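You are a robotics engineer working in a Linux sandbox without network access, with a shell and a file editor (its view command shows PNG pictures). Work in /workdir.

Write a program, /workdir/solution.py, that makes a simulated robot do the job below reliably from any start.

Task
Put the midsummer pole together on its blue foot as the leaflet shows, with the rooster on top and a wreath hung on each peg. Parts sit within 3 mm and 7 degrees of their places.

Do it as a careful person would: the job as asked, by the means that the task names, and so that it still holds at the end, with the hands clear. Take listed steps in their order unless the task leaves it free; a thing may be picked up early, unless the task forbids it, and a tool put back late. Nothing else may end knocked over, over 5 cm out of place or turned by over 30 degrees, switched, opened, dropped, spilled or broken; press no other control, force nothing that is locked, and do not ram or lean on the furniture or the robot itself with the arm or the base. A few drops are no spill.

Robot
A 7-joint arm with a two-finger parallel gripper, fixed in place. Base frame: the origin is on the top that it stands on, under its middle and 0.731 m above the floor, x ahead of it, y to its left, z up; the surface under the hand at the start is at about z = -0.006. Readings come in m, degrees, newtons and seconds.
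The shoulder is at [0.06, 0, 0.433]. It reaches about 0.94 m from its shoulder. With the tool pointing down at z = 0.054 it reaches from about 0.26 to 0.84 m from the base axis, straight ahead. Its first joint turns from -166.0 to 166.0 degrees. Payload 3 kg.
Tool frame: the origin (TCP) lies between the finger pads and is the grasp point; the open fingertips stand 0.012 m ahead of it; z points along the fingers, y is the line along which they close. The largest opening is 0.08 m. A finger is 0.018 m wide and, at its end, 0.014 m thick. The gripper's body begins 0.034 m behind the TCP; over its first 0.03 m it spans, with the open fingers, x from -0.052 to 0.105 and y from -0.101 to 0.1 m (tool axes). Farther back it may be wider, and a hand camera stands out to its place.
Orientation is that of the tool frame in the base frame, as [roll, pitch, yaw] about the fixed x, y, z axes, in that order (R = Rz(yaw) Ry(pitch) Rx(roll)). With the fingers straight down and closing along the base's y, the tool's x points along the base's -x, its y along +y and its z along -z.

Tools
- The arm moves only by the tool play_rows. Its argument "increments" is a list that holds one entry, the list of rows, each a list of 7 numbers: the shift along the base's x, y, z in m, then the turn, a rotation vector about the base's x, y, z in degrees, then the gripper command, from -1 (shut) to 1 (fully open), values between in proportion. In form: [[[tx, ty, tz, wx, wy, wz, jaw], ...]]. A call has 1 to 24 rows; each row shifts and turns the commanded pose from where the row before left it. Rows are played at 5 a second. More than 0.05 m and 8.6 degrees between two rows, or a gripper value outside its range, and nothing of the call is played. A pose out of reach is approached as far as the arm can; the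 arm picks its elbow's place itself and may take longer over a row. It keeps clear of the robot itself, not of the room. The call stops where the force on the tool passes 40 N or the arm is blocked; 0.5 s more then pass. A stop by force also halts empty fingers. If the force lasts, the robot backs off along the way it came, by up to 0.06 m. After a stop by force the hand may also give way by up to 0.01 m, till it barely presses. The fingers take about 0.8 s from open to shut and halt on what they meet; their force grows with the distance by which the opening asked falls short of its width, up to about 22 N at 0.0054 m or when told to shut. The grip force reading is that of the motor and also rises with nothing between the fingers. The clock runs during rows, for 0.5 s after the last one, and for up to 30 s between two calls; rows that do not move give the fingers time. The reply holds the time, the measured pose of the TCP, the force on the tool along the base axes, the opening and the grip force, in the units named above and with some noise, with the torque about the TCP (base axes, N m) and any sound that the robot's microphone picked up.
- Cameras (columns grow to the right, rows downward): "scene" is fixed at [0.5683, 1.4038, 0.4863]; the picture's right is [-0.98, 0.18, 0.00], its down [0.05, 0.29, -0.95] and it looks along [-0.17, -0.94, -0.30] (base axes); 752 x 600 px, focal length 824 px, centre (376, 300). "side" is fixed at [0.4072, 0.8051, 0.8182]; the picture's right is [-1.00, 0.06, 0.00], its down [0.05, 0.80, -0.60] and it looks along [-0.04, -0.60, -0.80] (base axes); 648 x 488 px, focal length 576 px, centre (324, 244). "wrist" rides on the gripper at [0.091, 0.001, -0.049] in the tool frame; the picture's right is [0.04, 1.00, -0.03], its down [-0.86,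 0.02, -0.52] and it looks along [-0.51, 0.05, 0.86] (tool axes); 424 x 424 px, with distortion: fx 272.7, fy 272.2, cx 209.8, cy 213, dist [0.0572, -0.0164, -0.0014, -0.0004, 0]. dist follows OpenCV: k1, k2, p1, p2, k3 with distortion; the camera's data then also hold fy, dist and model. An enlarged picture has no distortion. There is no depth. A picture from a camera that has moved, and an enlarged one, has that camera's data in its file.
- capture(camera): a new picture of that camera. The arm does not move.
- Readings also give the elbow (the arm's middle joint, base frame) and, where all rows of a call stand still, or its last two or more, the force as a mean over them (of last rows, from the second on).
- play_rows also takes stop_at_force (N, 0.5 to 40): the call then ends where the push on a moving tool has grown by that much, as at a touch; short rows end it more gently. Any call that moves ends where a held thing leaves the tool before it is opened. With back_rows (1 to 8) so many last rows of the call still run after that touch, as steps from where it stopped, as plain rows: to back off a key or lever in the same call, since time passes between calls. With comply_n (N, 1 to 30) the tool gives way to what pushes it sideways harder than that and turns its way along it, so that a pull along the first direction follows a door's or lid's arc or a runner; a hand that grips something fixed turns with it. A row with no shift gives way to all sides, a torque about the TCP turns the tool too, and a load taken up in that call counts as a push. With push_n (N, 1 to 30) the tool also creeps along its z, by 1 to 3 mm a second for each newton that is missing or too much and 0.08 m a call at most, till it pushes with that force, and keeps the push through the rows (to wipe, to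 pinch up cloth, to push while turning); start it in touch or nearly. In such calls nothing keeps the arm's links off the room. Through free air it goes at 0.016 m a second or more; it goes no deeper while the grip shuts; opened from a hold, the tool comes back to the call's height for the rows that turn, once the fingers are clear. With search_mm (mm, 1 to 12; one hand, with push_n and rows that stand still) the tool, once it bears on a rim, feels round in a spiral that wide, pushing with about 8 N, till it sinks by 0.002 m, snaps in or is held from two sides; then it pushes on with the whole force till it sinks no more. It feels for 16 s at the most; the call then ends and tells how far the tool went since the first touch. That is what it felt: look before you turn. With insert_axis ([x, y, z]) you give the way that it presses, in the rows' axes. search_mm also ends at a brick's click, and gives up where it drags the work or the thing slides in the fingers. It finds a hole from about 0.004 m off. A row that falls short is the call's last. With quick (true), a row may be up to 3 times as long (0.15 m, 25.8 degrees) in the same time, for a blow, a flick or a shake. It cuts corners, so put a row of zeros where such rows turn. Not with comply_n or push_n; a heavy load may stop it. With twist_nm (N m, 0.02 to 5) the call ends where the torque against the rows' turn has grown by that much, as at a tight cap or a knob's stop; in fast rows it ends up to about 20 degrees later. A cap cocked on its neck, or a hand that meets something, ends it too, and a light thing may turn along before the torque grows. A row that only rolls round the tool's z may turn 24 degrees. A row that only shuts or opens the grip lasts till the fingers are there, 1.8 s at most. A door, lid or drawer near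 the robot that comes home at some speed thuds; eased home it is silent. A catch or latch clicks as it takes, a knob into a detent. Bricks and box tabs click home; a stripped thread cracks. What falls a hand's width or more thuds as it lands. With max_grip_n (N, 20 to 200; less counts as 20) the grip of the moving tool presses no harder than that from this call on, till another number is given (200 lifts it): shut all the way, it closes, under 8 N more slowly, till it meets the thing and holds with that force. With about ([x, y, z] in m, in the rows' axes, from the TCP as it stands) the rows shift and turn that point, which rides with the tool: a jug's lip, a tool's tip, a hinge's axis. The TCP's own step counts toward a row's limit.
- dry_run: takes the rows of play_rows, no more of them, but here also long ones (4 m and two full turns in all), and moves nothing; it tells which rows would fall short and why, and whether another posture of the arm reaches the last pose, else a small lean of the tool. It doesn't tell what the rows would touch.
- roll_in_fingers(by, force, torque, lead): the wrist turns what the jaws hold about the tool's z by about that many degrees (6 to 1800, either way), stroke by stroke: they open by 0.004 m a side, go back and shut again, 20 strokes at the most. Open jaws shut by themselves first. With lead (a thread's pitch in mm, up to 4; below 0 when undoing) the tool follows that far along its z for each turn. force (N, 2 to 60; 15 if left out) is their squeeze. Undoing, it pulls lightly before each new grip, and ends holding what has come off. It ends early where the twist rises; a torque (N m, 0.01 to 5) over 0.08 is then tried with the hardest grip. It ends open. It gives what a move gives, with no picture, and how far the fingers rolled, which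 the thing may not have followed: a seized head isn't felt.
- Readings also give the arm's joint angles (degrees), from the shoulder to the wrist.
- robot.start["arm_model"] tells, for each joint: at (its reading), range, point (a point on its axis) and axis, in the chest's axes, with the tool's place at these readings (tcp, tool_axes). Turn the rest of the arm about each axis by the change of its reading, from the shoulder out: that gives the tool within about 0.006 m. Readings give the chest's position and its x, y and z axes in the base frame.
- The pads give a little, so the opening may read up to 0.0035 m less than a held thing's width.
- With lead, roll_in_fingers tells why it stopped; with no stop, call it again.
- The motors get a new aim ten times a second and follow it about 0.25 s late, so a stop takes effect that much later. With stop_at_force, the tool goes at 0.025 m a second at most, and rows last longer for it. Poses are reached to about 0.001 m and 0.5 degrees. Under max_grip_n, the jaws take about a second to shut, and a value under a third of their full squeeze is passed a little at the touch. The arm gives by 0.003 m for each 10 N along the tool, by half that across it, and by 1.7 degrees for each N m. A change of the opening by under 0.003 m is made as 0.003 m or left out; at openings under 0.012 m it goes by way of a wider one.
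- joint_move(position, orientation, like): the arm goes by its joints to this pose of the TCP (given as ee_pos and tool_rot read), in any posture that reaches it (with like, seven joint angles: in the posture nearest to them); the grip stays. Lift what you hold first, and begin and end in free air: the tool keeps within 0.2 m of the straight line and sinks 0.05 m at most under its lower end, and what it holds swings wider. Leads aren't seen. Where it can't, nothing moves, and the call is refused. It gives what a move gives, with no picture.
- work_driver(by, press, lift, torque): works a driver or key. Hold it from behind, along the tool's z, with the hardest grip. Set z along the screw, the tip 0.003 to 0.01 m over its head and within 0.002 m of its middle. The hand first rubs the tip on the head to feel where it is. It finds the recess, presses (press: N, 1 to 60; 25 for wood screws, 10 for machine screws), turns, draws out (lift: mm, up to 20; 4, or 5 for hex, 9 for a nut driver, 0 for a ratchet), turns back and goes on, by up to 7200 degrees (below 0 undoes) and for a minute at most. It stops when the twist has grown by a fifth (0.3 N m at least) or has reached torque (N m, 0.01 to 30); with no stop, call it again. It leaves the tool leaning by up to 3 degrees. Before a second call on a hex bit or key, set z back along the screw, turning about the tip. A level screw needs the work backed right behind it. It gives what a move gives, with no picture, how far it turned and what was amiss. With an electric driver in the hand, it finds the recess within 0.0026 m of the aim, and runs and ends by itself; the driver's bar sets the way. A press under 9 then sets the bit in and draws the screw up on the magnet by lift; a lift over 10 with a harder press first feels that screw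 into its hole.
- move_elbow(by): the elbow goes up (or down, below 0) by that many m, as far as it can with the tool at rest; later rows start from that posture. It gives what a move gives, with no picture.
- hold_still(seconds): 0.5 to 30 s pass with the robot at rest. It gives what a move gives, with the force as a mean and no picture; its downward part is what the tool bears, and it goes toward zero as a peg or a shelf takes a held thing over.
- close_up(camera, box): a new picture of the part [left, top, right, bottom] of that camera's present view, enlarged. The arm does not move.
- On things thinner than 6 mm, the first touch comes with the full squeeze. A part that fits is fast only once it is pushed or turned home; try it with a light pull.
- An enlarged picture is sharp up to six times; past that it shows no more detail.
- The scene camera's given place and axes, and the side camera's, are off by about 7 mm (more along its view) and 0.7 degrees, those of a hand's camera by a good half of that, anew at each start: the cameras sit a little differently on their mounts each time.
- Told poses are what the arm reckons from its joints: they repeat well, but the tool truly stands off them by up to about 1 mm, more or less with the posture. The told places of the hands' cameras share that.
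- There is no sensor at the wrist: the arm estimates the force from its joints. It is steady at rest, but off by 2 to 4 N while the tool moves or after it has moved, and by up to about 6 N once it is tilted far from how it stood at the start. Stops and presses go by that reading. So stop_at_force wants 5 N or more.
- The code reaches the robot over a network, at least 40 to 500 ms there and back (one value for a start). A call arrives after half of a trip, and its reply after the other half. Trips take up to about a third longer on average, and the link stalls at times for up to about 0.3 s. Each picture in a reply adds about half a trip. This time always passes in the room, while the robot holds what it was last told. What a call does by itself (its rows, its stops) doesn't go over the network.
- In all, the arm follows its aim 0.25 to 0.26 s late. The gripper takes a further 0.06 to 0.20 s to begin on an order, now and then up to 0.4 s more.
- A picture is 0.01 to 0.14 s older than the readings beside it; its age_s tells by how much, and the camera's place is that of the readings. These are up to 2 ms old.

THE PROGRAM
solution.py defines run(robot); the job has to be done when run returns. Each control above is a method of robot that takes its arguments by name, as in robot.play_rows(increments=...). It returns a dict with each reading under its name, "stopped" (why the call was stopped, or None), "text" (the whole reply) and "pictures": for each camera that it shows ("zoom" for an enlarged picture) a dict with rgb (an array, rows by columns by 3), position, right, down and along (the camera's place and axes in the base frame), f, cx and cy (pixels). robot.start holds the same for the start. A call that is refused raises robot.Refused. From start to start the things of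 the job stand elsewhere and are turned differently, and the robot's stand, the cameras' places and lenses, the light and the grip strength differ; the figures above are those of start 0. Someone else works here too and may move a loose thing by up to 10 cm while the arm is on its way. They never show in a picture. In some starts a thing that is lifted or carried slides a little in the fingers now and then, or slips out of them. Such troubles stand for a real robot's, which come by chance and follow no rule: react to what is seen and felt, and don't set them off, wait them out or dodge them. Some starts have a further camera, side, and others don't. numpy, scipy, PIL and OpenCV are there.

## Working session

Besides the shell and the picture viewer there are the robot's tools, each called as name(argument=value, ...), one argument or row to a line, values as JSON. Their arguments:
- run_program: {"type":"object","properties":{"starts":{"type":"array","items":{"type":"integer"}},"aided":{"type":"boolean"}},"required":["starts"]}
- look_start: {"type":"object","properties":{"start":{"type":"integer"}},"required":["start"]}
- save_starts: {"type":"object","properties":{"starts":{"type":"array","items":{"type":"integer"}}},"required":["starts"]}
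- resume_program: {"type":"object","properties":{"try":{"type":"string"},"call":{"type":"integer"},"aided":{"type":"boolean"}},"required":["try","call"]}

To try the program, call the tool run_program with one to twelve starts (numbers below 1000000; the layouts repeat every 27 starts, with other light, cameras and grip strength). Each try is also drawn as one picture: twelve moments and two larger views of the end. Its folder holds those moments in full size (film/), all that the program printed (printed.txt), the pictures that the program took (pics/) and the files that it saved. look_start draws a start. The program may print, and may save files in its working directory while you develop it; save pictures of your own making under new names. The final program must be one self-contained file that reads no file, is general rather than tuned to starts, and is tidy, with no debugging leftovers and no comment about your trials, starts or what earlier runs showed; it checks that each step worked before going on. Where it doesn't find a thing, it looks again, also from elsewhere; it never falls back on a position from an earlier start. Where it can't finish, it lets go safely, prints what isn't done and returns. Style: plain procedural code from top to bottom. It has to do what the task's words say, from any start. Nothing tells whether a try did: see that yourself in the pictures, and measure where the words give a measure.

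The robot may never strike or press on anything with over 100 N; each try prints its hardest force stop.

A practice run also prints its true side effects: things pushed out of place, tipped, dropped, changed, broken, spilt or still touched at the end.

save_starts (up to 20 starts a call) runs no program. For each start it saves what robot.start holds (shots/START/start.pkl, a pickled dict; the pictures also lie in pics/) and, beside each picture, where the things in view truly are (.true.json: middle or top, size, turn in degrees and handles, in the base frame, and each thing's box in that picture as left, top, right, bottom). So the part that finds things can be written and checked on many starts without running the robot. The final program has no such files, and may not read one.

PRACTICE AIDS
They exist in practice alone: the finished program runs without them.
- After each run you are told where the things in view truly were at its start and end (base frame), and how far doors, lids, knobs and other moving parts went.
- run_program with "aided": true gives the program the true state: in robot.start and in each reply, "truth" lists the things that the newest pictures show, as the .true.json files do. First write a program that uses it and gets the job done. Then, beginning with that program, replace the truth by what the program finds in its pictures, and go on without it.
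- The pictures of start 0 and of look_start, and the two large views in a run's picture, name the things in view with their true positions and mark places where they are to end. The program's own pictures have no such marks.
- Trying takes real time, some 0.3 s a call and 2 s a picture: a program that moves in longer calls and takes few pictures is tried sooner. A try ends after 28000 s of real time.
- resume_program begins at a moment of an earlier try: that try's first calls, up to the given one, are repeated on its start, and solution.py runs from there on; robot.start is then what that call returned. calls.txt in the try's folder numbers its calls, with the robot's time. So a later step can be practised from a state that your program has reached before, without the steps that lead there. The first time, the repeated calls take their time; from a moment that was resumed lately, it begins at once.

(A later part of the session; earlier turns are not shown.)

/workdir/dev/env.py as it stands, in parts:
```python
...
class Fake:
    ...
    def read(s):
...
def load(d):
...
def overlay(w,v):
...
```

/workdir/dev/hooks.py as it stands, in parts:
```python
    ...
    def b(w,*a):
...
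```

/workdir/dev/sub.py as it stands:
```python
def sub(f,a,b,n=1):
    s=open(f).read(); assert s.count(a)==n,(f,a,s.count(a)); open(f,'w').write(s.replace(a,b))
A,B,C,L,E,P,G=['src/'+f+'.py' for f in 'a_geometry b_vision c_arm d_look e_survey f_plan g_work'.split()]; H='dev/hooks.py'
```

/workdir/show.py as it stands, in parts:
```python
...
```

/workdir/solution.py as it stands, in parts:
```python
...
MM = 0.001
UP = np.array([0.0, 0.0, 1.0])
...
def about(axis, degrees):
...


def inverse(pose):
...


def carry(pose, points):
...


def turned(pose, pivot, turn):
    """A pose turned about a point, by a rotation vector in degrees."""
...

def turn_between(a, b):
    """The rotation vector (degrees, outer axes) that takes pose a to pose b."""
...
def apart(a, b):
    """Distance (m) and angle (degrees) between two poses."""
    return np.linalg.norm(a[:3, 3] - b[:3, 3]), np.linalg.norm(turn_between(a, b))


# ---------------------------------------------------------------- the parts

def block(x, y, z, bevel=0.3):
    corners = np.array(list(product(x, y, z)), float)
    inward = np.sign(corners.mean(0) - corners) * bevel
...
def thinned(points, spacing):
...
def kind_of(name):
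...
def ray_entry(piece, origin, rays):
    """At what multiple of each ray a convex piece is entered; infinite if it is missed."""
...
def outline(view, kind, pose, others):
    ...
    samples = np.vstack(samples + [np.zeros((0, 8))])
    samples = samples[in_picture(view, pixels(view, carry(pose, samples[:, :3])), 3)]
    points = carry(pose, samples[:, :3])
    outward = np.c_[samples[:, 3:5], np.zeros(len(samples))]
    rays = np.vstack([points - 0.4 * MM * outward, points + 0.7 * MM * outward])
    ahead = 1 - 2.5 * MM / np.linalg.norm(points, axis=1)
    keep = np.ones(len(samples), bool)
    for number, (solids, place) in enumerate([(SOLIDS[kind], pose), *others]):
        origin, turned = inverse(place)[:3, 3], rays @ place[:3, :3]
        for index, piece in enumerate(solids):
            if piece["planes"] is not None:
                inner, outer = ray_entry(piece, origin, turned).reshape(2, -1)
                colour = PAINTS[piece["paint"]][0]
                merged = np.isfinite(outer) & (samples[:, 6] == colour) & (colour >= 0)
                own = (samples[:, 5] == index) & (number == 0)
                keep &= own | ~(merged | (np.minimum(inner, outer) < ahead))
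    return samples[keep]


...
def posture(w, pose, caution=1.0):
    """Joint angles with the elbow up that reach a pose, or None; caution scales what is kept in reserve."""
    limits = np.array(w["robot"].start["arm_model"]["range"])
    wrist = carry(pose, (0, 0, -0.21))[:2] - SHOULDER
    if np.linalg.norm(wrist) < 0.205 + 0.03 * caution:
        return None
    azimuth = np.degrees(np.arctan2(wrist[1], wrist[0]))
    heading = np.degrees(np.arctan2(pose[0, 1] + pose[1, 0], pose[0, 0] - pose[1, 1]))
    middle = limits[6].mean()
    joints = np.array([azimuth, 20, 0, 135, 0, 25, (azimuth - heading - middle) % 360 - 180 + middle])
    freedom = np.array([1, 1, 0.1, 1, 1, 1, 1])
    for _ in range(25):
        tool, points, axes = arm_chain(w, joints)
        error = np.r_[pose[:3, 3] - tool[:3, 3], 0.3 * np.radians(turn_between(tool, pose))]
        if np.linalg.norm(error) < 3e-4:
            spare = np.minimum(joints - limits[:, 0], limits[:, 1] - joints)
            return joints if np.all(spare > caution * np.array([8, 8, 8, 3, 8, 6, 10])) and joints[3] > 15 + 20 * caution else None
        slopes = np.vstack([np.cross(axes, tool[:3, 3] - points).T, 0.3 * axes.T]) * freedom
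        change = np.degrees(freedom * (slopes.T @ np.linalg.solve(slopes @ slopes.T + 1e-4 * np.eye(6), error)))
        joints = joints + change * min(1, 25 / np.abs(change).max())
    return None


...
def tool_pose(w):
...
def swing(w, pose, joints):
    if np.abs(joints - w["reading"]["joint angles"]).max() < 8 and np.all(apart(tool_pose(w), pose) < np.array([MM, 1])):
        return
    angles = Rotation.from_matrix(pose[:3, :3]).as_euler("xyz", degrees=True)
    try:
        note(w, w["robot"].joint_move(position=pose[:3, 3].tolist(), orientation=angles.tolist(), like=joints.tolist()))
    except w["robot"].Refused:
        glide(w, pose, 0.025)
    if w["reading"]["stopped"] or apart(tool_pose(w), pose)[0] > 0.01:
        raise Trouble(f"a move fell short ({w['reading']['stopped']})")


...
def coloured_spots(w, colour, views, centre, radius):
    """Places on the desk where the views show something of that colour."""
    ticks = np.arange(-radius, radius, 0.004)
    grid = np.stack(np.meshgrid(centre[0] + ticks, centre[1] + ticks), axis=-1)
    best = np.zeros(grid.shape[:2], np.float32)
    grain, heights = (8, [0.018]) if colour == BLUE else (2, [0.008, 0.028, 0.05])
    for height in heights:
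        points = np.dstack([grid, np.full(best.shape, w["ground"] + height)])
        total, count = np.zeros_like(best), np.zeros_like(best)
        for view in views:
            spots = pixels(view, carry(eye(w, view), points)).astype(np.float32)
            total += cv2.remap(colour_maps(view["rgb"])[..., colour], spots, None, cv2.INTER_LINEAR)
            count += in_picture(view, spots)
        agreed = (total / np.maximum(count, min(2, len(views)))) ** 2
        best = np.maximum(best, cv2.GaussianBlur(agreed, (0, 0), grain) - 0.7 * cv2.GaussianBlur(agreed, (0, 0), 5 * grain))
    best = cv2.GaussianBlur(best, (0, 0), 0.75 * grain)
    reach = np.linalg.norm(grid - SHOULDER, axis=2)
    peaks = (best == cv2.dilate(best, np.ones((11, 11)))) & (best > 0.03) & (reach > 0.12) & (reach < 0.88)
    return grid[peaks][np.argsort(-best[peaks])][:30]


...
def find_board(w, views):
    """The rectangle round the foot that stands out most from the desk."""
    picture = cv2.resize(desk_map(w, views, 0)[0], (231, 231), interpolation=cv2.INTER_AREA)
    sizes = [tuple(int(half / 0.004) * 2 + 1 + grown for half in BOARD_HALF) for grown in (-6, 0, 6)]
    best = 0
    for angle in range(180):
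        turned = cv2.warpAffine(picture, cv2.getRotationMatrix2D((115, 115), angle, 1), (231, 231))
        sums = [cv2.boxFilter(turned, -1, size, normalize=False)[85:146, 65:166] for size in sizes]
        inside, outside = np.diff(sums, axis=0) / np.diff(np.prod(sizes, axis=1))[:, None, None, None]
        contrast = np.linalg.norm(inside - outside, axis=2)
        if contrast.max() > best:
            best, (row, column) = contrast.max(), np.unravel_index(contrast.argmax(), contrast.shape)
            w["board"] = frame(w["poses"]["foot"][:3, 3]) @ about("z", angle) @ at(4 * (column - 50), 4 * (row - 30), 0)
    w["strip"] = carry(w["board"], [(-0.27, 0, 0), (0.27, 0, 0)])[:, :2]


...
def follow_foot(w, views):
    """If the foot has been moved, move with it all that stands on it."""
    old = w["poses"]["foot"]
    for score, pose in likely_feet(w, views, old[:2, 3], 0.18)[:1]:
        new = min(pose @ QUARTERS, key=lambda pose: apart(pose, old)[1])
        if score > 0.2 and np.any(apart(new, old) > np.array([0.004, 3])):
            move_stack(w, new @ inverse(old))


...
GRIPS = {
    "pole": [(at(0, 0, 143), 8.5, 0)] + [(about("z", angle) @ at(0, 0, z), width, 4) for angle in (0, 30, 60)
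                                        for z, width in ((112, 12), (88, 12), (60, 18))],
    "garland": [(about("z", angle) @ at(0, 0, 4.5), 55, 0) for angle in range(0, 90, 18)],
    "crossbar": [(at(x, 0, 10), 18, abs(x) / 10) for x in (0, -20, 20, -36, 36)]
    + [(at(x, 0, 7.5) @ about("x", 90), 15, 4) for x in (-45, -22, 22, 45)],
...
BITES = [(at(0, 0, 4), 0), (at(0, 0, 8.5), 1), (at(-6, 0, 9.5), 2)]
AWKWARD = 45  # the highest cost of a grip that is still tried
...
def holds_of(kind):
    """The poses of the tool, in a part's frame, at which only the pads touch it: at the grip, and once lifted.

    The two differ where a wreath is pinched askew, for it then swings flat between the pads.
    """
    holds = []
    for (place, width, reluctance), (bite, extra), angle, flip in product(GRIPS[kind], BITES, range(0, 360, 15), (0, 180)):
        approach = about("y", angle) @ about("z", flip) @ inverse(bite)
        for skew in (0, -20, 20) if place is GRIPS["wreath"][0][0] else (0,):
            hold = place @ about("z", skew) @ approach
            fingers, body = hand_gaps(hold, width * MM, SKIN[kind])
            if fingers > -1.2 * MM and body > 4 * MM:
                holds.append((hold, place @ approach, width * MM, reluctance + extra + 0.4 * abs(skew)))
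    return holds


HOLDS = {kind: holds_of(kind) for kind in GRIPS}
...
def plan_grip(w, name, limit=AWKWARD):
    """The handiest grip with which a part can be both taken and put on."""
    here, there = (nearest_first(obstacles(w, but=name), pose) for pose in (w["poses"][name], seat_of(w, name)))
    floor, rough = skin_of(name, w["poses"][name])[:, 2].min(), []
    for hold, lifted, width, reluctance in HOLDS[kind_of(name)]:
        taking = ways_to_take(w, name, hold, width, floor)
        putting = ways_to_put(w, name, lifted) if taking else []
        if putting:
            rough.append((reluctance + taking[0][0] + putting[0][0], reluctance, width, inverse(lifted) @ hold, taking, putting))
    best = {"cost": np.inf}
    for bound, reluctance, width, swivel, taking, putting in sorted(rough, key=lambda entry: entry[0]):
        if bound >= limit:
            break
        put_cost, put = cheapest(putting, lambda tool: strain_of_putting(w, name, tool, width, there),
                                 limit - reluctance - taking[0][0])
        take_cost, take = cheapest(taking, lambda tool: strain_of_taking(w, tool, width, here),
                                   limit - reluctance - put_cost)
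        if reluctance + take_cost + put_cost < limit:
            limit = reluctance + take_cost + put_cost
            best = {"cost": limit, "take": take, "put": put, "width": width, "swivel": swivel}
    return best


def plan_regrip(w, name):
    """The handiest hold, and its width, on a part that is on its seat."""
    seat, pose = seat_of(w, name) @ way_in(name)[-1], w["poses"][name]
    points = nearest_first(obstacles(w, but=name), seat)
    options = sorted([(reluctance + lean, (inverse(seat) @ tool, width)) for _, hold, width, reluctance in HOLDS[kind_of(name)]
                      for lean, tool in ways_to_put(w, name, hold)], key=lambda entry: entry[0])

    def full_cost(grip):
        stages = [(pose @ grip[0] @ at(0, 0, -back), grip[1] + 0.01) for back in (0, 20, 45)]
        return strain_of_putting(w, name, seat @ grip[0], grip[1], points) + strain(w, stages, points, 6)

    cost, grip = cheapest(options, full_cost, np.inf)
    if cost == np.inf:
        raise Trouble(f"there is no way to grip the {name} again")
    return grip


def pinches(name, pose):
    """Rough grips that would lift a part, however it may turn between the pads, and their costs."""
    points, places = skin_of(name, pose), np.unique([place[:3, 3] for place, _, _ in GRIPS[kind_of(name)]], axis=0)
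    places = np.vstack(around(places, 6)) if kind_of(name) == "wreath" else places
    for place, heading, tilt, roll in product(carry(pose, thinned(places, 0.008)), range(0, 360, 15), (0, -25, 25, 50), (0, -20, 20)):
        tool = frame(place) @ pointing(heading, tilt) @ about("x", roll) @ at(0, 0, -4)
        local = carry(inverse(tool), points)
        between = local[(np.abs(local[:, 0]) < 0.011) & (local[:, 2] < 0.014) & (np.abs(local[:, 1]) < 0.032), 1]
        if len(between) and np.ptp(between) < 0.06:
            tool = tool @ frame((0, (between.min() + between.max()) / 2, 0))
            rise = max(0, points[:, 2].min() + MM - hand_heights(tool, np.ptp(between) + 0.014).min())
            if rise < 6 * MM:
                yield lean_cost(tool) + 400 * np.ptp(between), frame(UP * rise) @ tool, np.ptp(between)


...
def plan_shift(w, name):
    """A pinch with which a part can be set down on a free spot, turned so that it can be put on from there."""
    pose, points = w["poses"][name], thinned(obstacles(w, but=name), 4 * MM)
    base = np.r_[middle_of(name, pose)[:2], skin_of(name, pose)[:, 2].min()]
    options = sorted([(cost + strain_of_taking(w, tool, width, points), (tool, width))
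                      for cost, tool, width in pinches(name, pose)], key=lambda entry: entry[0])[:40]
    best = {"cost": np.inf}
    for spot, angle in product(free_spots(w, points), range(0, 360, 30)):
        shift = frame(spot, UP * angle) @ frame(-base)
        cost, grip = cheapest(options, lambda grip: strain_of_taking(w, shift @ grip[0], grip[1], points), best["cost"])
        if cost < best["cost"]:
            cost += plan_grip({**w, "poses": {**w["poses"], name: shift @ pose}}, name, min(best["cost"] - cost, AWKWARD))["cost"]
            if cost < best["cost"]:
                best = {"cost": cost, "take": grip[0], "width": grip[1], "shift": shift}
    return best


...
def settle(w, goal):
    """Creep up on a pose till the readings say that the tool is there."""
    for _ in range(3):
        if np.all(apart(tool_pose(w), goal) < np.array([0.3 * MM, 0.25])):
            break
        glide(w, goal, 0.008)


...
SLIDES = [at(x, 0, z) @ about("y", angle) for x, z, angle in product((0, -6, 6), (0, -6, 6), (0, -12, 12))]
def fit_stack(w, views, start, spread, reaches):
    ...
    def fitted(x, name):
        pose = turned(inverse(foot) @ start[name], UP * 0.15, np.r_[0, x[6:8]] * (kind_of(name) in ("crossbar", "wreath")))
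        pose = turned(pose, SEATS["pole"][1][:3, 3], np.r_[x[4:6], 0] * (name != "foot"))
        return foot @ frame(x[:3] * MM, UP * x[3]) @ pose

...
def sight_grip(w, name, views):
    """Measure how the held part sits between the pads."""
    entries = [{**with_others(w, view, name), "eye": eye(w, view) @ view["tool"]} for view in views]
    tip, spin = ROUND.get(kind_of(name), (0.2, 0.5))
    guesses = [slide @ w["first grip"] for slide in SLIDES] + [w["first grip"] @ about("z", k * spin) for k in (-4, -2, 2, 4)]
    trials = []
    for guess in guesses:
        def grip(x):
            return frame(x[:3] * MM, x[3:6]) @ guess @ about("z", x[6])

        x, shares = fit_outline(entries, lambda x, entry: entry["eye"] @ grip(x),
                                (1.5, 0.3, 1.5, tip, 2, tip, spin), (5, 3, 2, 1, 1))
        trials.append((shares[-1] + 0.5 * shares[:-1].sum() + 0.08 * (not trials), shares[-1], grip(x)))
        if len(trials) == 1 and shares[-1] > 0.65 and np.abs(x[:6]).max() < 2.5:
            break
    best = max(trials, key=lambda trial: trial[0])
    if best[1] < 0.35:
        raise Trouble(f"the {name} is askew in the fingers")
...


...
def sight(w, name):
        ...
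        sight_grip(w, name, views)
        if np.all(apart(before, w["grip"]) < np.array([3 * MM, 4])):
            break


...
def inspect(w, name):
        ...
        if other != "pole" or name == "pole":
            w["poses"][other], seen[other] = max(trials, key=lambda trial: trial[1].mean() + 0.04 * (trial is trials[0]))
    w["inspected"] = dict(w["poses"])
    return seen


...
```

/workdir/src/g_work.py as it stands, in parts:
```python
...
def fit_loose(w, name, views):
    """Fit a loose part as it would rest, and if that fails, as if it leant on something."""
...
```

```bash
cd /workdir && python3 - <<'EOF'
exec(open('dev/sub.py').read())
sub(C,'''            return joints if np.all(spare > caution * np.array([8, 8, 8, 3, 8, 6, 10])) and joints[3] > 15 + 20 * caution else None
''','''            roomy = np.all(spare > caution * np.array([8, 8, 8, 3, 8, 6, 10])) and joints[3] > 15 + 20 * caution
            return joints if roomy else None
''')
sub(C,'''    if np.abs(joints - w["reading"]["joint angles"]).max() < 8 and np.all(apart(tool_pose(w), pose) < np.array([MM, 1])):
''','''    if np.abs(joints - w["reading"]["joint angles"]).max() < 8 and within(tool_pose(w), pose, 1, 1):
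''')
sub(A,'''    return np.linalg.norm(a[:3, 3] - b[:3, 3]), np.linalg.norm(turn_between(a, b))
''','''    return np.linalg.norm(a[:3, 3] - b[:3, 3]), np.linalg.norm(turn_between(a, b))


def within(a, b, millimetres, degrees):
    distance, angle = apart(a, b)
    return distance < millimetres * MM and angle < degrees
''')
sub(G,"np.all(apart(tool_pose(w), goal) < np.array([0.3 * MM, 0.25]))","within(tool_pose(w), goal, 0.3, 0.25)")
sub(G,'''np.all(apart(before, w["grip"]) < np.array([3 * MM, 4]))''','''within(before, w["grip"], 3, 4)''')
sub(E,"np.any(apart(new, old) > np.array([0.004, 3]))","not within(new, old, 4, 3)")
sub(L,'''        best = np.maximum(best, cv2.GaussianBlur(agreed, (0, 0), grain) - 0.7 * cv2.GaussianBlur(agreed, (0, 0), 5 * grain))
''','''        spot, surround = (cv2.GaussianBlur(agreed, (0, 0), size) for size in (grain, 5 * grain))
        best = np.maximum(best, spot - 0.7 * surround)
''')
sub(P,'''    for (place, width, reluctance), (bite, extra), angle, flip in product(GRIPS[kind], BITES, range(0, 360, 15), (0, 180)):
        approach = about("y", angle) @ about("z", flip) @ inverse(bite)
''','''    turns = [about("y", angle) @ about("z", flip) for angle, flip in product(range(0, 360, 15), (0, 180))]
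    for (place, width, reluctance), (bite, extra), turn in product(GRIPS[kind], BITES, turns):
        approach = turn @ inverse(bite)
''')
sub(P,'''            rough.append((reluctance + taking[0][0] + putting[0][0], reluctance, width, inverse(lifted) @ hold, taking, putting))
''','''            bound = reluctance + taking[0][0] + putting[0][0]
            rough.append((bound, reluctance, width, inverse(lifted) @ hold, taking, putting))
''')
sub(P,'''    options = sorted([(reluctance + lean, (inverse(seat) @ tool, width)) for _, hold, width, reluctance in HOLDS[kind_of(name)]
''','''    options = sorted([(reluctance + lean, (inverse(seat) @ tool, width))
                      for _, hold, width, reluctance in HOLDS[kind_of(name)]
''')
sub(P,'''    for place, heading, tilt, roll in product(carry(pose, thinned(places, 0.008)), range(0, 360, 15), (0, -25, 25, 50), (0, -20, 20)):
''','''    places = carry(pose, thinned(places, 0.008))
    for place, heading, tilt, roll in product(places, range(0, 360, 15), (0, -25, 25, 50), (0, -20, 20)):
''')
sub(P,'''            cost += plan_grip({**w, "poses": {**w["poses"], name: shift @ pose}}, name, min(best["cost"] - cost, AWKWARD))["cost"]
''','''            shifted = {**w, "poses": {**w["poses"], name: shift @ pose}}
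            cost += plan_grip(shifted, name, min(best["cost"] - cost, AWKWARD))["cost"]
''')
sub(G,'''        pose = turned(inverse(foot) @ start[name], UP * 0.15, np.r_[0, x[6:8]] * (kind_of(name) in ("crossbar", "wreath")))
''','''        sways = kind_of(name) in ("crossbar", "wreath")
        pose = turned(inverse(foot) @ start[name], UP * 0.15, np.r_[0, x[6:8]] * sways)
''')
sub(G,'''    guesses = [slide @ w["first grip"] for slide in SLIDES] + [w["first grip"] @ about("z", k * spin) for k in (-4, -2, 2, 4)]
''','''    guesses = [slide @ w["first grip"] for slide in SLIDES]
    guesses += [w["first grip"] @ about("z", times * spin) for times in (-4, -2, 2, 4)]
''')
sub(G,'''            w["poses"][other], seen[other] = max(trials, key=lambda trial: trial[1].mean() + 0.04 * (trial is trials[0]))
''','''            best = max(trials, key=lambda trial: trial[1].mean() + 0.04 * (trial is trials[0]))
            w["poses"][other], seen[other] = best
''')
sub(B,"origin, turned = inverse(place)","origin, local = inverse(place)"); sub(B,"ray_entry(piece, origin, turned)","ray_entry(piece, origin, local)")
sub(E,"turned = cv2.warpAffine","aligned = cv2.warpAffine"); sub(E,"boxFilter(turned,","boxFilter(aligned,")
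EOF
awk 'length>120{print FILENAME":"FNR": "length}' src/*.py; cat src/*.py dev/hooks.py > solution.py; python3 -c "import solution"
```

```text
(no output)
```

run_program(
  starts=[2700,2701,2702,2703,2704,2705],
)

```text
start 2700: the program ran to its end; ended at 1109 s after 788 calls; force stops 0; side effects: none; picture: runs/024_start2700/film.png
truly, at the start (base frame, m): pole foot middle [0.419, 0.272, 0.016], turned -117.0 degrees; leafy pole middle [0.516, 0.367, 0.078], turned -114.0 degrees; spoked garland middle [0.624, 0.449, 0.003], turned -147.0 degrees; leafy crossbar middle [0.47, 0.448, 0.004], turned 66.0 degrees; pole spire middle [0.277, 0.053, 0.028], turned -40.0 degrees; gilt rooster middle [0.327, 0.131, 0.017], turned 17.0 degrees; flower wreath middle [0.297, 0.167, 0.023], turned 46.0 degrees; flower wreath middle [0.222, 0.106, 0.023], turned 54.0 degrees; midsummer pole leaflet middle [0.623, 0.013, 0.123], turned -122.0 degrees; midsummer pole board middle [0.404, 0.27, 0.003], turned -126.0 degrees; pocket diary middle [0.743, 0.349, -0.002], turned -119.0 degrees
truly, at the end (base frame, m): pole foot middle [0.419, 0.272, 0.016], turned -117.0 degrees; leafy pole middle [0.42, 0.272, 0.09], turned -117.0 degrees; spoked garland middle [0.42, 0.273, 0.09], turned -116.0 degrees; leafy crossbar middle [0.43, 0.268, 0.146], turned 63.0 degrees; pole spire middle [0.42, 0.273, 0.185], turned 63.0 degrees; gilt rooster middle [0.42, 0.272, 0.224], turned 63.0 degrees; flower wreath middle [0.409, 0.206, 0.131], turned 62.0 degrees; flower wreath middle [0.466, 0.322, 0.13], turned -116.0 degrees; midsummer pole board middle [0.404, 0.27, 0.003], turned -126.0 degrees; midsummer pole leaflet middle [0.623, 0.013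, 0.123], turned -122.0 degrees
truly, parts that move: disc player play key slides from 0 (shut) to 2 (open) mm: -0 at the start, -0 to -0 on the way, -0 at the end; disc player lid turns from 0 (shut) to 75 (open) degrees: -0 at the start, -0 to -0 on the way, -0 at the end
Trying again: the first wreath did not sit well.
Trying again: the second wreath did not sit well.
Trying again: the second wreath is askew in the fingers.
Trying again: the second wreath is askew in the fingers.
Trying again: the second wreath is not where it was seen.
Trying again: the second wreath is not where it was seen.
Trying again: the hand touched something beside the board.
Trying again: the hand touched something beside the board.
The midsummer pole is put together.

start 2701: the program ran to its end; ended at 827 s after 582 calls; force stops 0; side effects: none; picture: runs/024_start2701/film.png
truly, at the start (base frame, m): pole foot middle [0.422, -0.24, 0.016], turned -78.0 degrees; leafy pole middle [0.363, -0.134, 0.078], turned -118.0 degrees; spoked garland middle [0.293, 0.014, 0.003], turned -62.0 degrees; leafy crossbar middle [0.226, -0.171, 0.004], turned 137.0 degrees; pole spire middle [0.538, -0.378, 0.028], turned 150.0 degrees; gilt rooster middle [0.645, -0.376, 0.017], turned -76.0 degrees; flower wreath middle [0.455, -0.411, 0.023], turned 126.0 degrees; flower wreath middle [0.517, -0.481, 0.023], turned 124.0 degrees; midsummer pole leaflet middle [0.727, -0.068, 0.123], turned -52.0 degrees; midsummer pole board middle [0.406, -0.253, 0.003], turned -48.0 degrees; disc player play key middle [0.559, 0.179, 0.03], slid to -0.0 (shut 0.0, open 0.002); pocket diary middle [0.319, 0.193, -0.002], turned -36.0 degrees; folded glasses middle [0.517,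 0.302, 0.052], turned -19.0 degrees
truly, at the end (base frame, m): pole foot middle [0.422, -0.24, 0.016], turned -78.0 degrees; leafy pole middle [0.422, -0.24, 0.09], turned 102.0 degrees; spoked garland middle [0.422, -0.241, 0.09], turned 12.0 degrees; leafy crossbar middle [0.412, -0.243, 0.146], turned -77.0 degrees; pole spire middle [0.422, -0.241, 0.185], turned 12.0 degrees; gilt rooster middle [0.422, -0.241, 0.224], turned -78.0 degrees; flower wreath middle [0.418, -0.306, 0.13], turned -76.0 degrees; flower wreath middle [0.39, -0.182, 0.131], turned 102.0 degrees; midsummer pole board middle [0.406, -0.253, 0.003], turned -48.0 degrees
truly, parts that move: disc player play key slides from 0 (shut) to 2 (open) mm: -0 at the start, -0 to -0 on the way, -0 at the end; disc player lid turns from 0 (shut) to 75 (open) degrees: -0 at the start, -0 to -0 on the way, -0 at the end; radio tuning dial turns from 0 (shut) to 280 (open) degrees: 35 at the start, 35 to 35 on the way, 35 at the end
Trying again: the crossbar has been moved.
Trying again: the pole was not straight.
The midsummer pole is put together.

start 2702: the program ran to its end; ended at 1260 s after 750 calls; force stops 0; side effects: none; picture: runs/024_start2702/film.png
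truly, at the start (base frame, m): pole foot middle [0.459, 0.092, 0.016], turned -172.0 degrees; leafy pole middle [0.33, 0.176, 0.078], turned 82.0 degrees; spoked garland middle [0.556, 0.151, 0.003], turned -146.0 degrees; leafy crossbar middle [0.281, 0.045, 0.004], turned -178.0 degrees; pole spire middle [0.709, 0.138, 0.028], turned 106.0 degrees; gilt rooster middle [0.629, 0.199, 0.017], turned -10.0 degrees; flower wreath middle [0.606, 0.031, 0.023], turned 161.0 degrees; flower wreath middle [0.703, 0.033, 0.023], turned 171.0 degrees; midsummer pole board middle [0.468, 0.116, 0.003], turned -2.0 degrees; midsummer pole leaflet middle [0.519, 0.48, 0.123], turned 1.0 degrees
truly, at the end (base frame, m): pole foot middle [0.459, 0.092, 0.016], turned -172.0 degrees; leafy pole middle [0.459, 0.092, 0.09], turned -82.0 degrees; spoked garland middle [0.46, 0.091, 0.09], turned 8.0 degrees; leafy crossbar middle [0.47, 0.094, 0.146], turned 98.0 degrees; pole spire middle [0.46, 0.092, 0.185], turned 7.0 degrees; gilt rooster middle [0.615, 0.201, 0.011], turned 1.0 degrees; flower wreath middle [0.606, 0.031, 0.023], turned 161.0 degrees; flower wreath middle [0.703, 0.033, 0.023], turned 171.0 degrees; midsummer pole leaflet middle [0.519, 0.48, 0.123], turned 1.0 degrees; blue folder middle [0.91, 0.49, 0.251], turned 0.0 degrees; stack of papers middle [0.908, 0.491, 0.238], turned -1.0 degrees
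truly, parts that move: disc player play key slides from 0 (shut) to 2 (open) mm: -0 at the start, -0 to -0 on the way, -0 at the end
Trying again: the rooster slipped out of the fingers.
Trying again: the rooster is not where it was seen.
Trying again: the rooster is not where it was seen.
Trying again: the rooster is not where it was seen.
Trying again: the rooster is not where it was seen.
Trying again: the rooster is not where it was seen.
Trying again: the rooster is not where it was seen.
Trying again: the rooster is not where it was seen.
Trying again: the rooster is not where it was seen.
Trying again: the rooster is not where it was seen.
Trying again: the rooster is not where it was seen.
Trying again: the rooster is not where it was seen.
Trying again: the rooster is not where it was seen.
Trying again: the rooster is not where it was seen.
Not done: the rooster, the first wreath, the second wreath.

start 2703: the program ran to its end; ended at 1138 s after 693 calls; force stops 0; side effects: none; picture: runs/024_start2703/film.png
truly, at the start (base frame, m): pole foot middle [0.399, 0.083, 0.02], turned -167.0 degrees; leafy pole middle [0.297, 0.179, 0.082], turned -101.0 degrees; spoked garland middle [0.209, 0.225, 0.007], turned -30.0 degrees; leafy crossbar middle [0.26, 0.064, 0.008], turned -178.0 degrees; pole spire middle [0.738, 0.16, 0.032], turned 84.0 degrees; gilt rooster middle [0.671, 0.089, 0.021], turned -45.0 degrees; flower wreath middle [0.601, 0.048, 0.027], turned 177.0 degrees; flower wreath middle [0.693, 0.044, 0.027], turned -4.0 degrees; midsummer pole board middle [0.455, 0.105, 0.007], turned -3.0 degrees
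truly, at the end (base frame, m): pole foot middle [0.399, 0.083, 0.02], turned -167.0 degrees; leafy pole middle [0.399, 0.082, 0.094], turned -78.0 degrees; spoked garland middle [0.399, 0.082, 0.094], turned 13.0 degrees; leafy crossbar middle [0.388, 0.08, 0.15], turned -78.0 degrees; pole spire middle [0.399, 0.082, 0.189], turned 100.0 degrees; gilt rooster middle [0.601, 0.087, 0.006], turned -120.0 degrees; flower wreath middle [0.601, 0.048, 0.027], turned 177.0 degrees; flower wreath middle [0.693, 0.044, 0.027], turned -4.0 degrees; midsummer pole board middle [0.455, 0.105, 0.007], turned -3.0 degrees
truly, parts that move: disc player play key slides from 0 (shut) to 2 (open) mm: -0 at the start, -0 to -0 on the way, -0 at the end; disc player lid turns from 0 (shut) to 75 (open) degrees: -0 at the start, -0 to -0 on the way, -0 at the end
     SOUND 530.0 thud
Trying again: the rooster slipped out of the fingers.
Trying again: there is no way to grip the rooster.
Trying again: there is no way to grip the rooster.
Trying again: there is no way to grip the rooster.
Trying again: there is no way to grip the rooster.
Trying again: there is no way to grip the rooster.
Trying again: there is no way to grip the rooster.
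Trying again: there is no way to grip the rooster.
Trying again: there is no way to grip the rooster.
Trying again: there is no way to grip the rooster.
Trying again: there is no way to grip the rooster.
Trying again: there is no way to grip the rooster.
Trying again: there is no way to grip the rooster.
Trying again: there is no way to grip the rooster.
Not done: the rooster, the first wreath, the second wreath.

start 2704: the program ran to its end; ended at 1194 s after 739 calls; force stops 0; side effects: none; picture: runs/024_start2704/film.png
truly, at the start (base frame, m): pole foot middle [0.045, -0.454, 0.017], turned -110.0 degrees; leafy pole middle [0.138, -0.329, 0.078], turned -90.0 degrees; spoked garland middle [0.173, -0.233, 0.004], turned -171.0 degrees; leafy crossbar middle [0.031, -0.273, 0.004], turned -71.0 degrees; pole spire middle [0.077, -0.727, 0.028], turned 128.0 degrees; gilt rooster middle [0.14, -0.677, 0.018], turned 82.0 degrees; flower wreath middle [0.006, -0.606, 0.023], turned 85.0 degrees; flower wreath middle [0.017, -0.692, 0.023], turned 89.0 degrees
truly, at the end (base frame, m): pole foot middle [0.053, -0.459, 0.017], turned -111.0 degrees; leafy pole middle [0.053, -0.459, 0.09], turned -111.0 degrees; spoked garland middle [0.054, -0.459, 0.091], turned -112.0 degrees; leafy crossbar middle [0.063, -0.463, 0.146], turned 69.0 degrees; pole spire middle [0.053, -0.459, 0.185], turned -110.0 degrees; gilt rooster middle [0.139, -0.706, 0.011], turned 83.0 degrees; flower wreath middle [0.011, -0.609, 0.023], turned 83.0 degrees; flower wreath middle [0.004, -1.013, 0.017], turned 85.0 degrees; blue folder middle [0.412, -0.936, 0.252], turned -94.0 degrees; stack of papers middle [0.413, -0.933, 0.239], turned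 -95.0 degrees; black folder middle [0.415, -0.931, 0.225], turned -95.0 degrees; stack of papers middle [0.413, -0.933, 0.212], turned -96.0 degrees; black folder middle [0.413, -0.931, 0.199], turned -96.0 degrees; stack of papers middle [0.411, -0.933, 0.151], turned -96.0 degrees; midsummer pole leaflet middle [0.387, -0.537, 0.123], turned -93.0 degrees; stack of papers middle [0.414, -0.935, 0.141], turned -97.0 degrees
truly, parts that move: disc player play key slides from 0 (shut) to 2 (open) mm: -0 at the start, -0 to -0 on the way, -0 at the end; disc player lid turns from 0 (shut) to 75 (open) degrees: -0 at the start, -0 to -0 on the way, -0 at the end
Trying again: the foot is not where it was.
Trying again: there is no way to grip the crossbar.
Trying again: the rooster is not where it was seen.
Trying again: the rooster is not where it was seen.
Trying again: the rooster is not where it was seen.
Trying again: there is no way to grip the rooster.
Trying again: the rooster is not where it was seen.
Trying again: there is no way to grip the rooster.
Trying again: there is no way to grip the rooster.
Trying again: there is no way to grip the rooster.
Trying again: the rooster is not where it was seen.
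Trying again: the rooster is not where it was seen.
Trying again: the rooster is not where it was seen.
Trying again: the rooster is not where it was seen.
Not done: the rooster, the first wreath, the second wreath.

start 2705: the program ran to its end; ended at 661 s after 501 calls; force stops 0; side effects: none; picture: runs/024_start2705/film.png
truly, at the start (base frame, m): pole foot middle [0.454, 0.129, 0.019], turned -75.0 degrees; leafy pole middle [0.28, 0.194, 0.08], turned -178.0 degrees; spoked garland middle [0.332, 0.195, 0.006], turned -30.0 degrees; leafy crossbar middle [0.235, 0.062, 0.006], turned 10.0 degrees; pole spire middle [0.685, 0.25, 0.03], turned 116.0 degrees; gilt rooster middle [0.602, 0.248, 0.02], turned 72.0 degrees; flower wreath middle [0.572, 0.1, 0.025], turned -178.0 degrees; flower wreath middle [0.664, 0.103, 0.025], turned -178.0 degrees; midsummer pole board middle [0.422, 0.144, 0.006], turned 2.0 degrees
truly, at the end (base frame, m): pole foot middle [0.454, 0.129, 0.019], turned -75.0 degrees; leafy pole middle [0.454, 0.128, 0.092], turned 106.0 degrees; spoked garland middle [0.455, 0.128, 0.093], turned -164.0 degrees; leafy crossbar middle [0.457, 0.117, 0.148], turned 16.0 degrees; pole spire middle [0.454, 0.128, 0.187], turned 108.0 degrees; gilt rooster middle [0.454, 0.128, 0.227], turned 17.0 degrees; flower wreath middle [0.397, 0.092, 0.133], turned -164.0 degrees; flower wreath middle [0.522, 0.126, 0.133], turned -164.0 degrees; midsummer pole board middle [0.422, 0.144, 0.006], turned 2.0 degrees
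truly, parts that move: disc player lid turns from 0 (shut) to 75 (open) degrees: -0 at the start, -0 to -0 on the way, -0 at the end
Trying again: the second wreath did not sit well.
The midsummer pole is put together.
```

```bash
cd /workdir && for s in 2702 2703 2704; do echo == $s; cut -c1-150 runs/024_start$s/out.txt | grep -v "  e[0-9]" | grep -A7 -m1 "locate rooster\|the rooster"; done; cat > dev/t13.py <<'EOF'
exec(open('dev/env.py').read())
ims=[]
for d in ('024_start2702','024_start2703','024_start2704'):
    log,ev=load(d)
    fn,w,a,tr=[e for e in ev if e[0]=='fit_loose' and e[2][0]=='rooster'][1]
    P,sh=fit_loose(w,'rooster',[log[j] for j in a[1]]); w['poses']['rooster']=P; print(sh,P,w['ground'])
    for j in a[1]: ims.append(cv2.resize(overlay(w,log[j]),(520,520)))
cv2.imwrite('v/a.jpg',np.vstack([np.hstack(ims[0::2][:3]),np.hstack(ims[1::2][:3])])[...,::-1])
EOF
python3 - < dev/t13.py
```

```text
== 2702
[527] locate rooster [628.64 199.38  20.54] [0.6  0.73] up 1.00 low 0.2 cpu 1
[527]   plan 5.2 h149 t15 h263 t15 [ 1.04  0.   27.86] cpu 1
     stop 551.2 stopped in row 9: the held thing left the tool; the commanded pose is now the measured one [-1.1, -0.1, -1.4] [ 86.6 -181. -159.3]
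Trying again: the rooster slipped out of the fingers.
[585] recognise True cpu 2 foo[459.56  92.04   8.77] pol[459.31  92.01  77.89] gar[459.46  91.67  88.75] cro[459.96  92.29 146.02] spi[459.4   91.88 1
Trying again: the rooster is not where it was seen.
[639] recognise True cpu 2 foo[459.56  92.04   8.77] pol[459.31  92.01  77.89] gar[459.46  91.67  88.75] cro[459.96  92.29 146.02] spi[459.4   91.88 1
Trying again: the rooster is not where it was seen.
== 2703
[506] locate rooster [670.37  89.78  25.37] [0.66 0.62] up 1.00 low 0.4 cpu 1
[506]   plan 1.3 h126 t0 h86 t0 [-0.  0. 28.] cpu 0
[526]   picked, width 12.1 [669.87  90.95  77.27]
     SOUND 530.0 thud
     stop 530.0 the held thing left the tool; the commanded pose is now the measured one [0.7, -0.8, 0.3] [ 15.4 173.1 -29.2]
Trying again: the rooster slipped out of the fingers.
[563] recognise True cpu 2 foo[399.08  83.57  13.4 ] pol[398.66  83.24  82.52] gar[398.11  83.26  93.6 ] cro[396.97  82.91 150.85] spi[398.53  82.88 1
[575] locate rooster [604.16  84.61   7.99] [0.65 0.78] up -0.02 low 0.5 cpu 1
== 2704
Trying again: the rooster is not where it was seen.
[631] recognise True cpu 2 foo[  52.75 -459.29    8.87] pol[  52.94 -459.18   78.  ] gar[  53.6  -459.5    88.79] cro[  54.1  -459.51  146.27] spi[  5
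Trying again: the rooster is not where it was seen.
[684] recognise True cpu 2 foo[  52.75 -459.29    8.87] pol[  52.94 -459.18   78.  ] gar[  53.6  -459.5    88.79] cro[  54.1  -459.51  146.27] spi[  5
Trying again: the rooster is not where it was seen.
[735] recognise True cpu 2 foo[  52.75 -459.29    8.87] pol[  52.94 -459.18   78.  ] gar[  53.6  -459.5    88.79] cro[  54.1  -459.51  146.27] spi[  5
[751] locate rooster [ 142.9  -708.9    -1.42] [0.35 0.39] up -0.35 low -19.2 cpu 4
[751]   plan inf cpu 0
[0.22 0.61] [[-0.28  0.25 -0.93  0.63]
 [-0.49 -0.87 -0.08  0.2 ]
 [-0.82  0.44  0.36  0.  ]
 [ 0.    0.    0.    1.  ]] -0.003790207922646055
[0.68 0.71] [[-0.51 -0.02  0.86  0.58]
 [-0.86  0.   -0.51  0.1 ]
 [ 0.01 -1.   -0.02  0.01]
 [ 0.    0.    0.    1.  ]] 0.0008929674157401234
[0.29 0.32] [[ 0.2   0.95 -0.24  0.15]
 [-0.98  0.22  0.03 -0.7 ]
 [ 0.08  0.22  0.97 -0.01]
 [ 0.    0.    0.    1.  ]] -0.0032748243245587284
```

View /workdir/v/a.jpg

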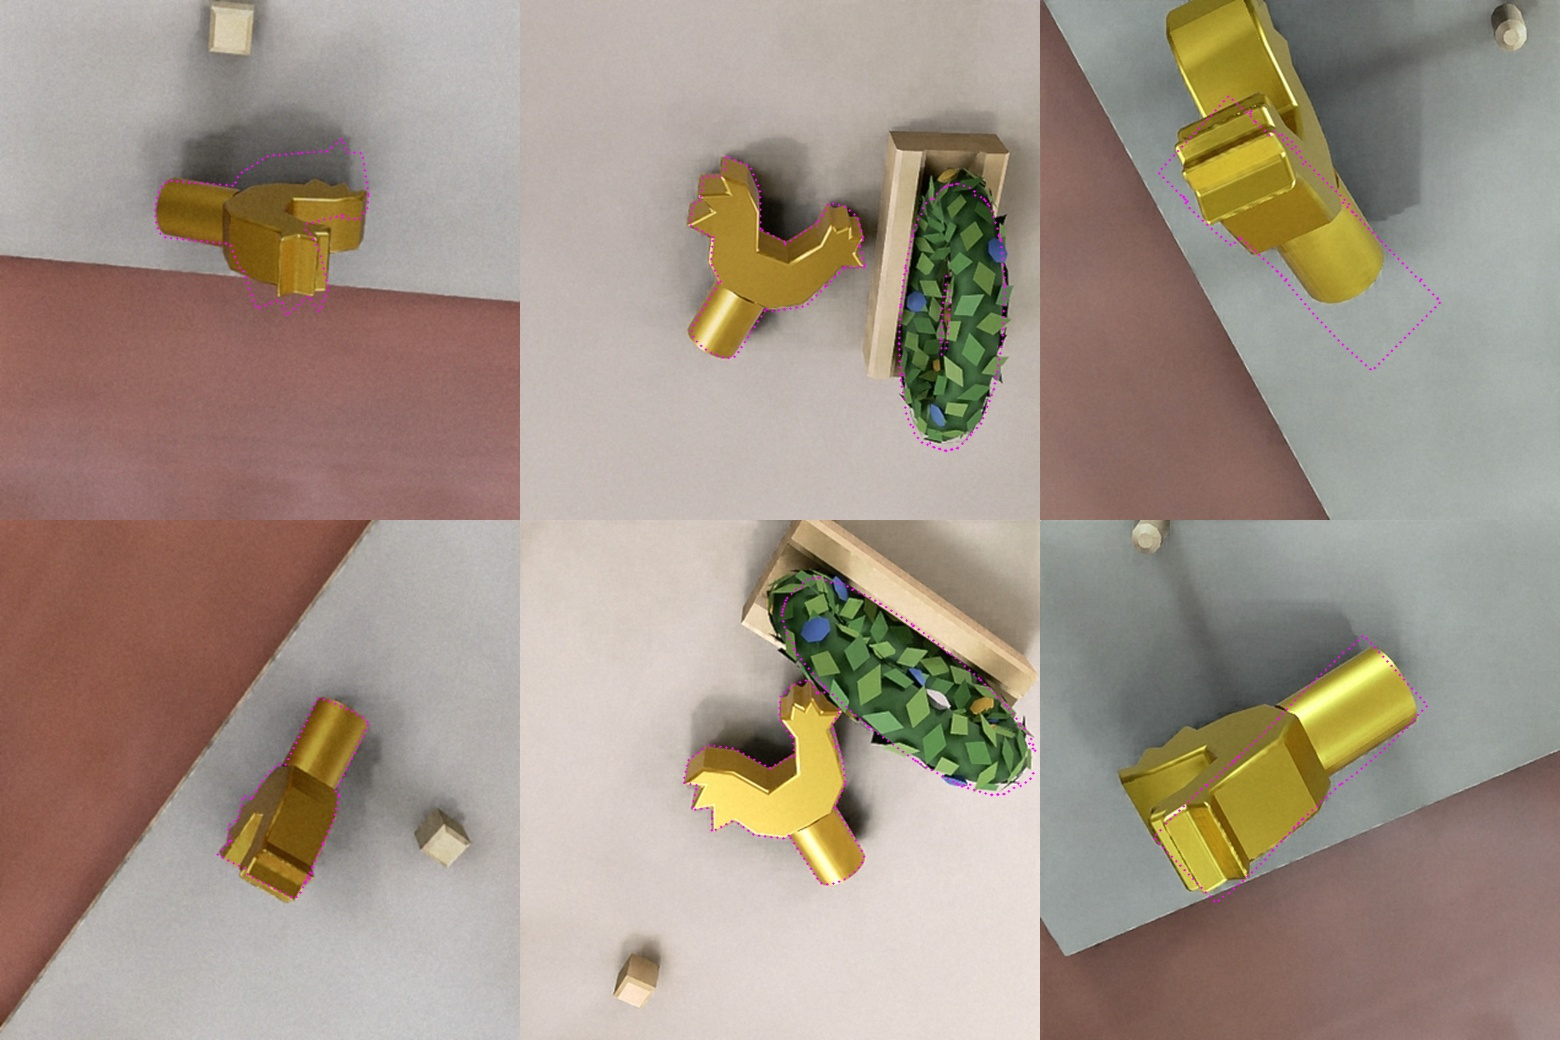

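```bash
cd /workdir && cut -c1-330 runs/024_start2704/out.txt | head -42
```

```text
[70] recognise True cpu 4 foo[  44.56 -454.39    8.7 ] cro[  41.73 -267.91    3.99] spi[  78.13 -725.37   19.87] fir[   6.61 -604.67   23.43] sec[  15.6  -691.18   23.43] gar[ 172.62 -231.84    1.67] roo[ 139.68 -677.08   20.65] pol[ 137.21 -328.34   65.83]
[98] bearings ['scene', 'wrist'] fix [-0.28  0.59  0.24] [-0.18 -0.03  0.09] foot [  44.8  -454.43    8.88] cpu 9
[106] locate pole [ 137.26 -329.2    66.24] [0.83 0.85] up 1.00 low 0.2 cpu 1
[106]   plan 0.2 h257 t0 h251 t0 [ -0.   0. 147.] cpu 0
[129]   picked, width 8.4 [ 136.56 -327.03  116.72]
Trying again: the foot is not where it was.
[160]   e8 inspect foot err [  53.33 -458.96    8.46] 
[162]   e10 grip [-14.9  0.  -0.6] [-0.1 -5.6 -0.1] 31 [0.74 0.84]  st[-0.2 0.4 0.4 0.1 0.  0.  0.  0.  0.5 0.1][0.8  0.82] at [ 35. -14.9 48.1]
[162]   e12 grip [ 0.1 0. -0.1] [ 0. -0.1 -0.1] 1 [0.75 0.85]  st[-0.2 0.5 0.5 0.1 0.  0.  0.  0.  0.1 0. ][0.8  0.81] at [ 34.9 -14.9 48.1]
[171]   e14 grip [-0.4 0.  0.9] [ 0.  0. -0.1] 1 [0.72 0.78]  st[-0.1 0.3 0.6 0.  0.  0.  0.  0.  0.1 0.1][0.76 0.82] at [-0.3 0.4 31.9]
     stop 184.2 stopped in row 8 [0.3, 2.0, 2.4] [ 0. -0.6 0.6]
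[200]   e15 inspect pole err [  53.41 -458.68   77.93] po[0.7  0.88]0.1/0
[214] locate garland [ 186.88 -235.06    2.23] [0.69 0.72] up 1.00 low 0.4 cpu 8
[214]   plan 13.1 h87 t45 h177 t45 [-0.76  2.35 15.46] cpu 1
[246]   picked, width 55.9 [ 186.36 -235.31   53.28]
[256]   e22 grip [ 0.4 -0.2 -0.2] [ 0.  0. -0.4] 1 [0.65 0.79]  st[-0.7 -0.1 0.3 -0.1 -0.1 0.1 0.  0. -0.5 -2.8][0.8  0.88] at [ 0.5  0.2 108.8]
[261]   e24 grip [-0.1 0.  0.1] [-0.3 0. -0.1] 1 [0.71 0.8 ]  st[-0.7 0.1 0.2 -0.1 -0.1 0.1 0.  0.  0.2 0.1][0.85 0.89] at [ 0.1 -0.1 93.1]
[272]   e26 grip [-0.1 0. -0.1] [ 0.3 -0.5 0.1] 1 [0.72 0.77]  st[-0.6 -0.3 0.2 -0.1 0.  0.  0.  0. -0.6 0.8][0.73 0.92] at [ 0.1 0.1 59.6]
     stop 286.3 stopped in row 8 [-0.6, 1.5, 2.8] [-0.6 -1.1 1. ]
[308]   e27 inspect garland err [  53.55 -459.01   89.16] ga[0.75 0.79]0.4/0
facing cpu 36
[353] locate crossbar [  55.31 -269.09    4.48] [0.79 0.75] up -1.00 low -0.5 cpu 3
[353]   plan inf cpu 0
[353]   shift inf  cpu 3
Trying again: there is no way to grip the crossbar.
[394] recognise True cpu 3 foo[  53.   -459.01    9.13] pol[  53.13 -458.78   78.25] gar[  53.55 -459.01   89.16] cro[  56.76 -266.99    4.16] spi[  77.13 -733.87   20.04] fir[  10.12 -609.17   23.61] roo[ 139.89 -700.48   20.82] sec[ 322.6  -704.68   23.61]
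facing cpu 53
[428] locate crossbar [  55.26 -268.96    4.35] [0.81 0.85] up 1.00 low 0.1 cpu 1
[428]   plan 1.9 h196 t0 h339 t0 [ 0. -0. 14.] cpu 0
[451]   picked, width 17.6 [  55.37 -268.51   54.69]
[462]   e37 grip [-0.1 -0.1 -0.4] [ 0. -0.4 -0.1] 1 [0.65 0.83]  st[ 0.1 0.3 -0.3 0.1 0.3 0.1 0.  0.  0.4 -0.3][0.7  0.83] at [-0.3 35.6 53.4]
[469]   e39 grip [ 0.1 0. -0.1] [ 0. -0.1 -0.2] 1 [0.7  0.83]  st[ 0.  0.1 0. -0.1 0.  0.  0.  0.  0.2 0. ][0.77 0.68] at [ 1. -0.4 37.7]
     stop 482.3 stopped in row 8 [-1.3, 1.2, 2.4] [-0.2 -0.7 0.8]
[498]   e40 inspect crossbar err [  53.93 -459.33  146.28] ga[0.76 0.79]0.5/1 cr[0.83 0.83]0.1/1
[511] locate spire [  77.3  -733.28   19.67] [0.72 0.76] up 1.00 low -0.4 cpu 1
[511]   plan 0.1 h94 t0 h219 t0 [ 0.  0. 40.] cpu 0
[533]   picked, width 11.8 [  76.9  -733.46   70.18]
[544]   e46 grip [ 1. -0.2 -1.2] [ 0.  0.6 -3. ] 1 [0.76 0.71]  st[ 0.4 0.3 0.4 -0.1 0.2 -0.1 -0.1 0.2 -0.3 -0.4][0.75 0.79] at [ 30.6 -16.4 39.3]
[550]   e48 grip [-0.9 0.  1.1] [ 0. -0.7 0.3] 1 [0.81 0.79]  st[ 0.2 0.6 -0.1 0.  0.4 -0.2 0.1 0. -0.5 -0.5][0.76 0.81] at [ 0.2 -0.4 22.6]
     stop 562.6 stopped in row 7 [-1.3, 1.2, 1.1] [-0.3 -0.6 0.1]
[578]   e49 inspect spire err [  52.93 -459.35  176.73] ga[0.76 0.77]0.7/1 cr[0.84 0.88]0.2/1 sp[0.7 0.7]0.4/1
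Trying again: the rooster is not where it was seen.
```

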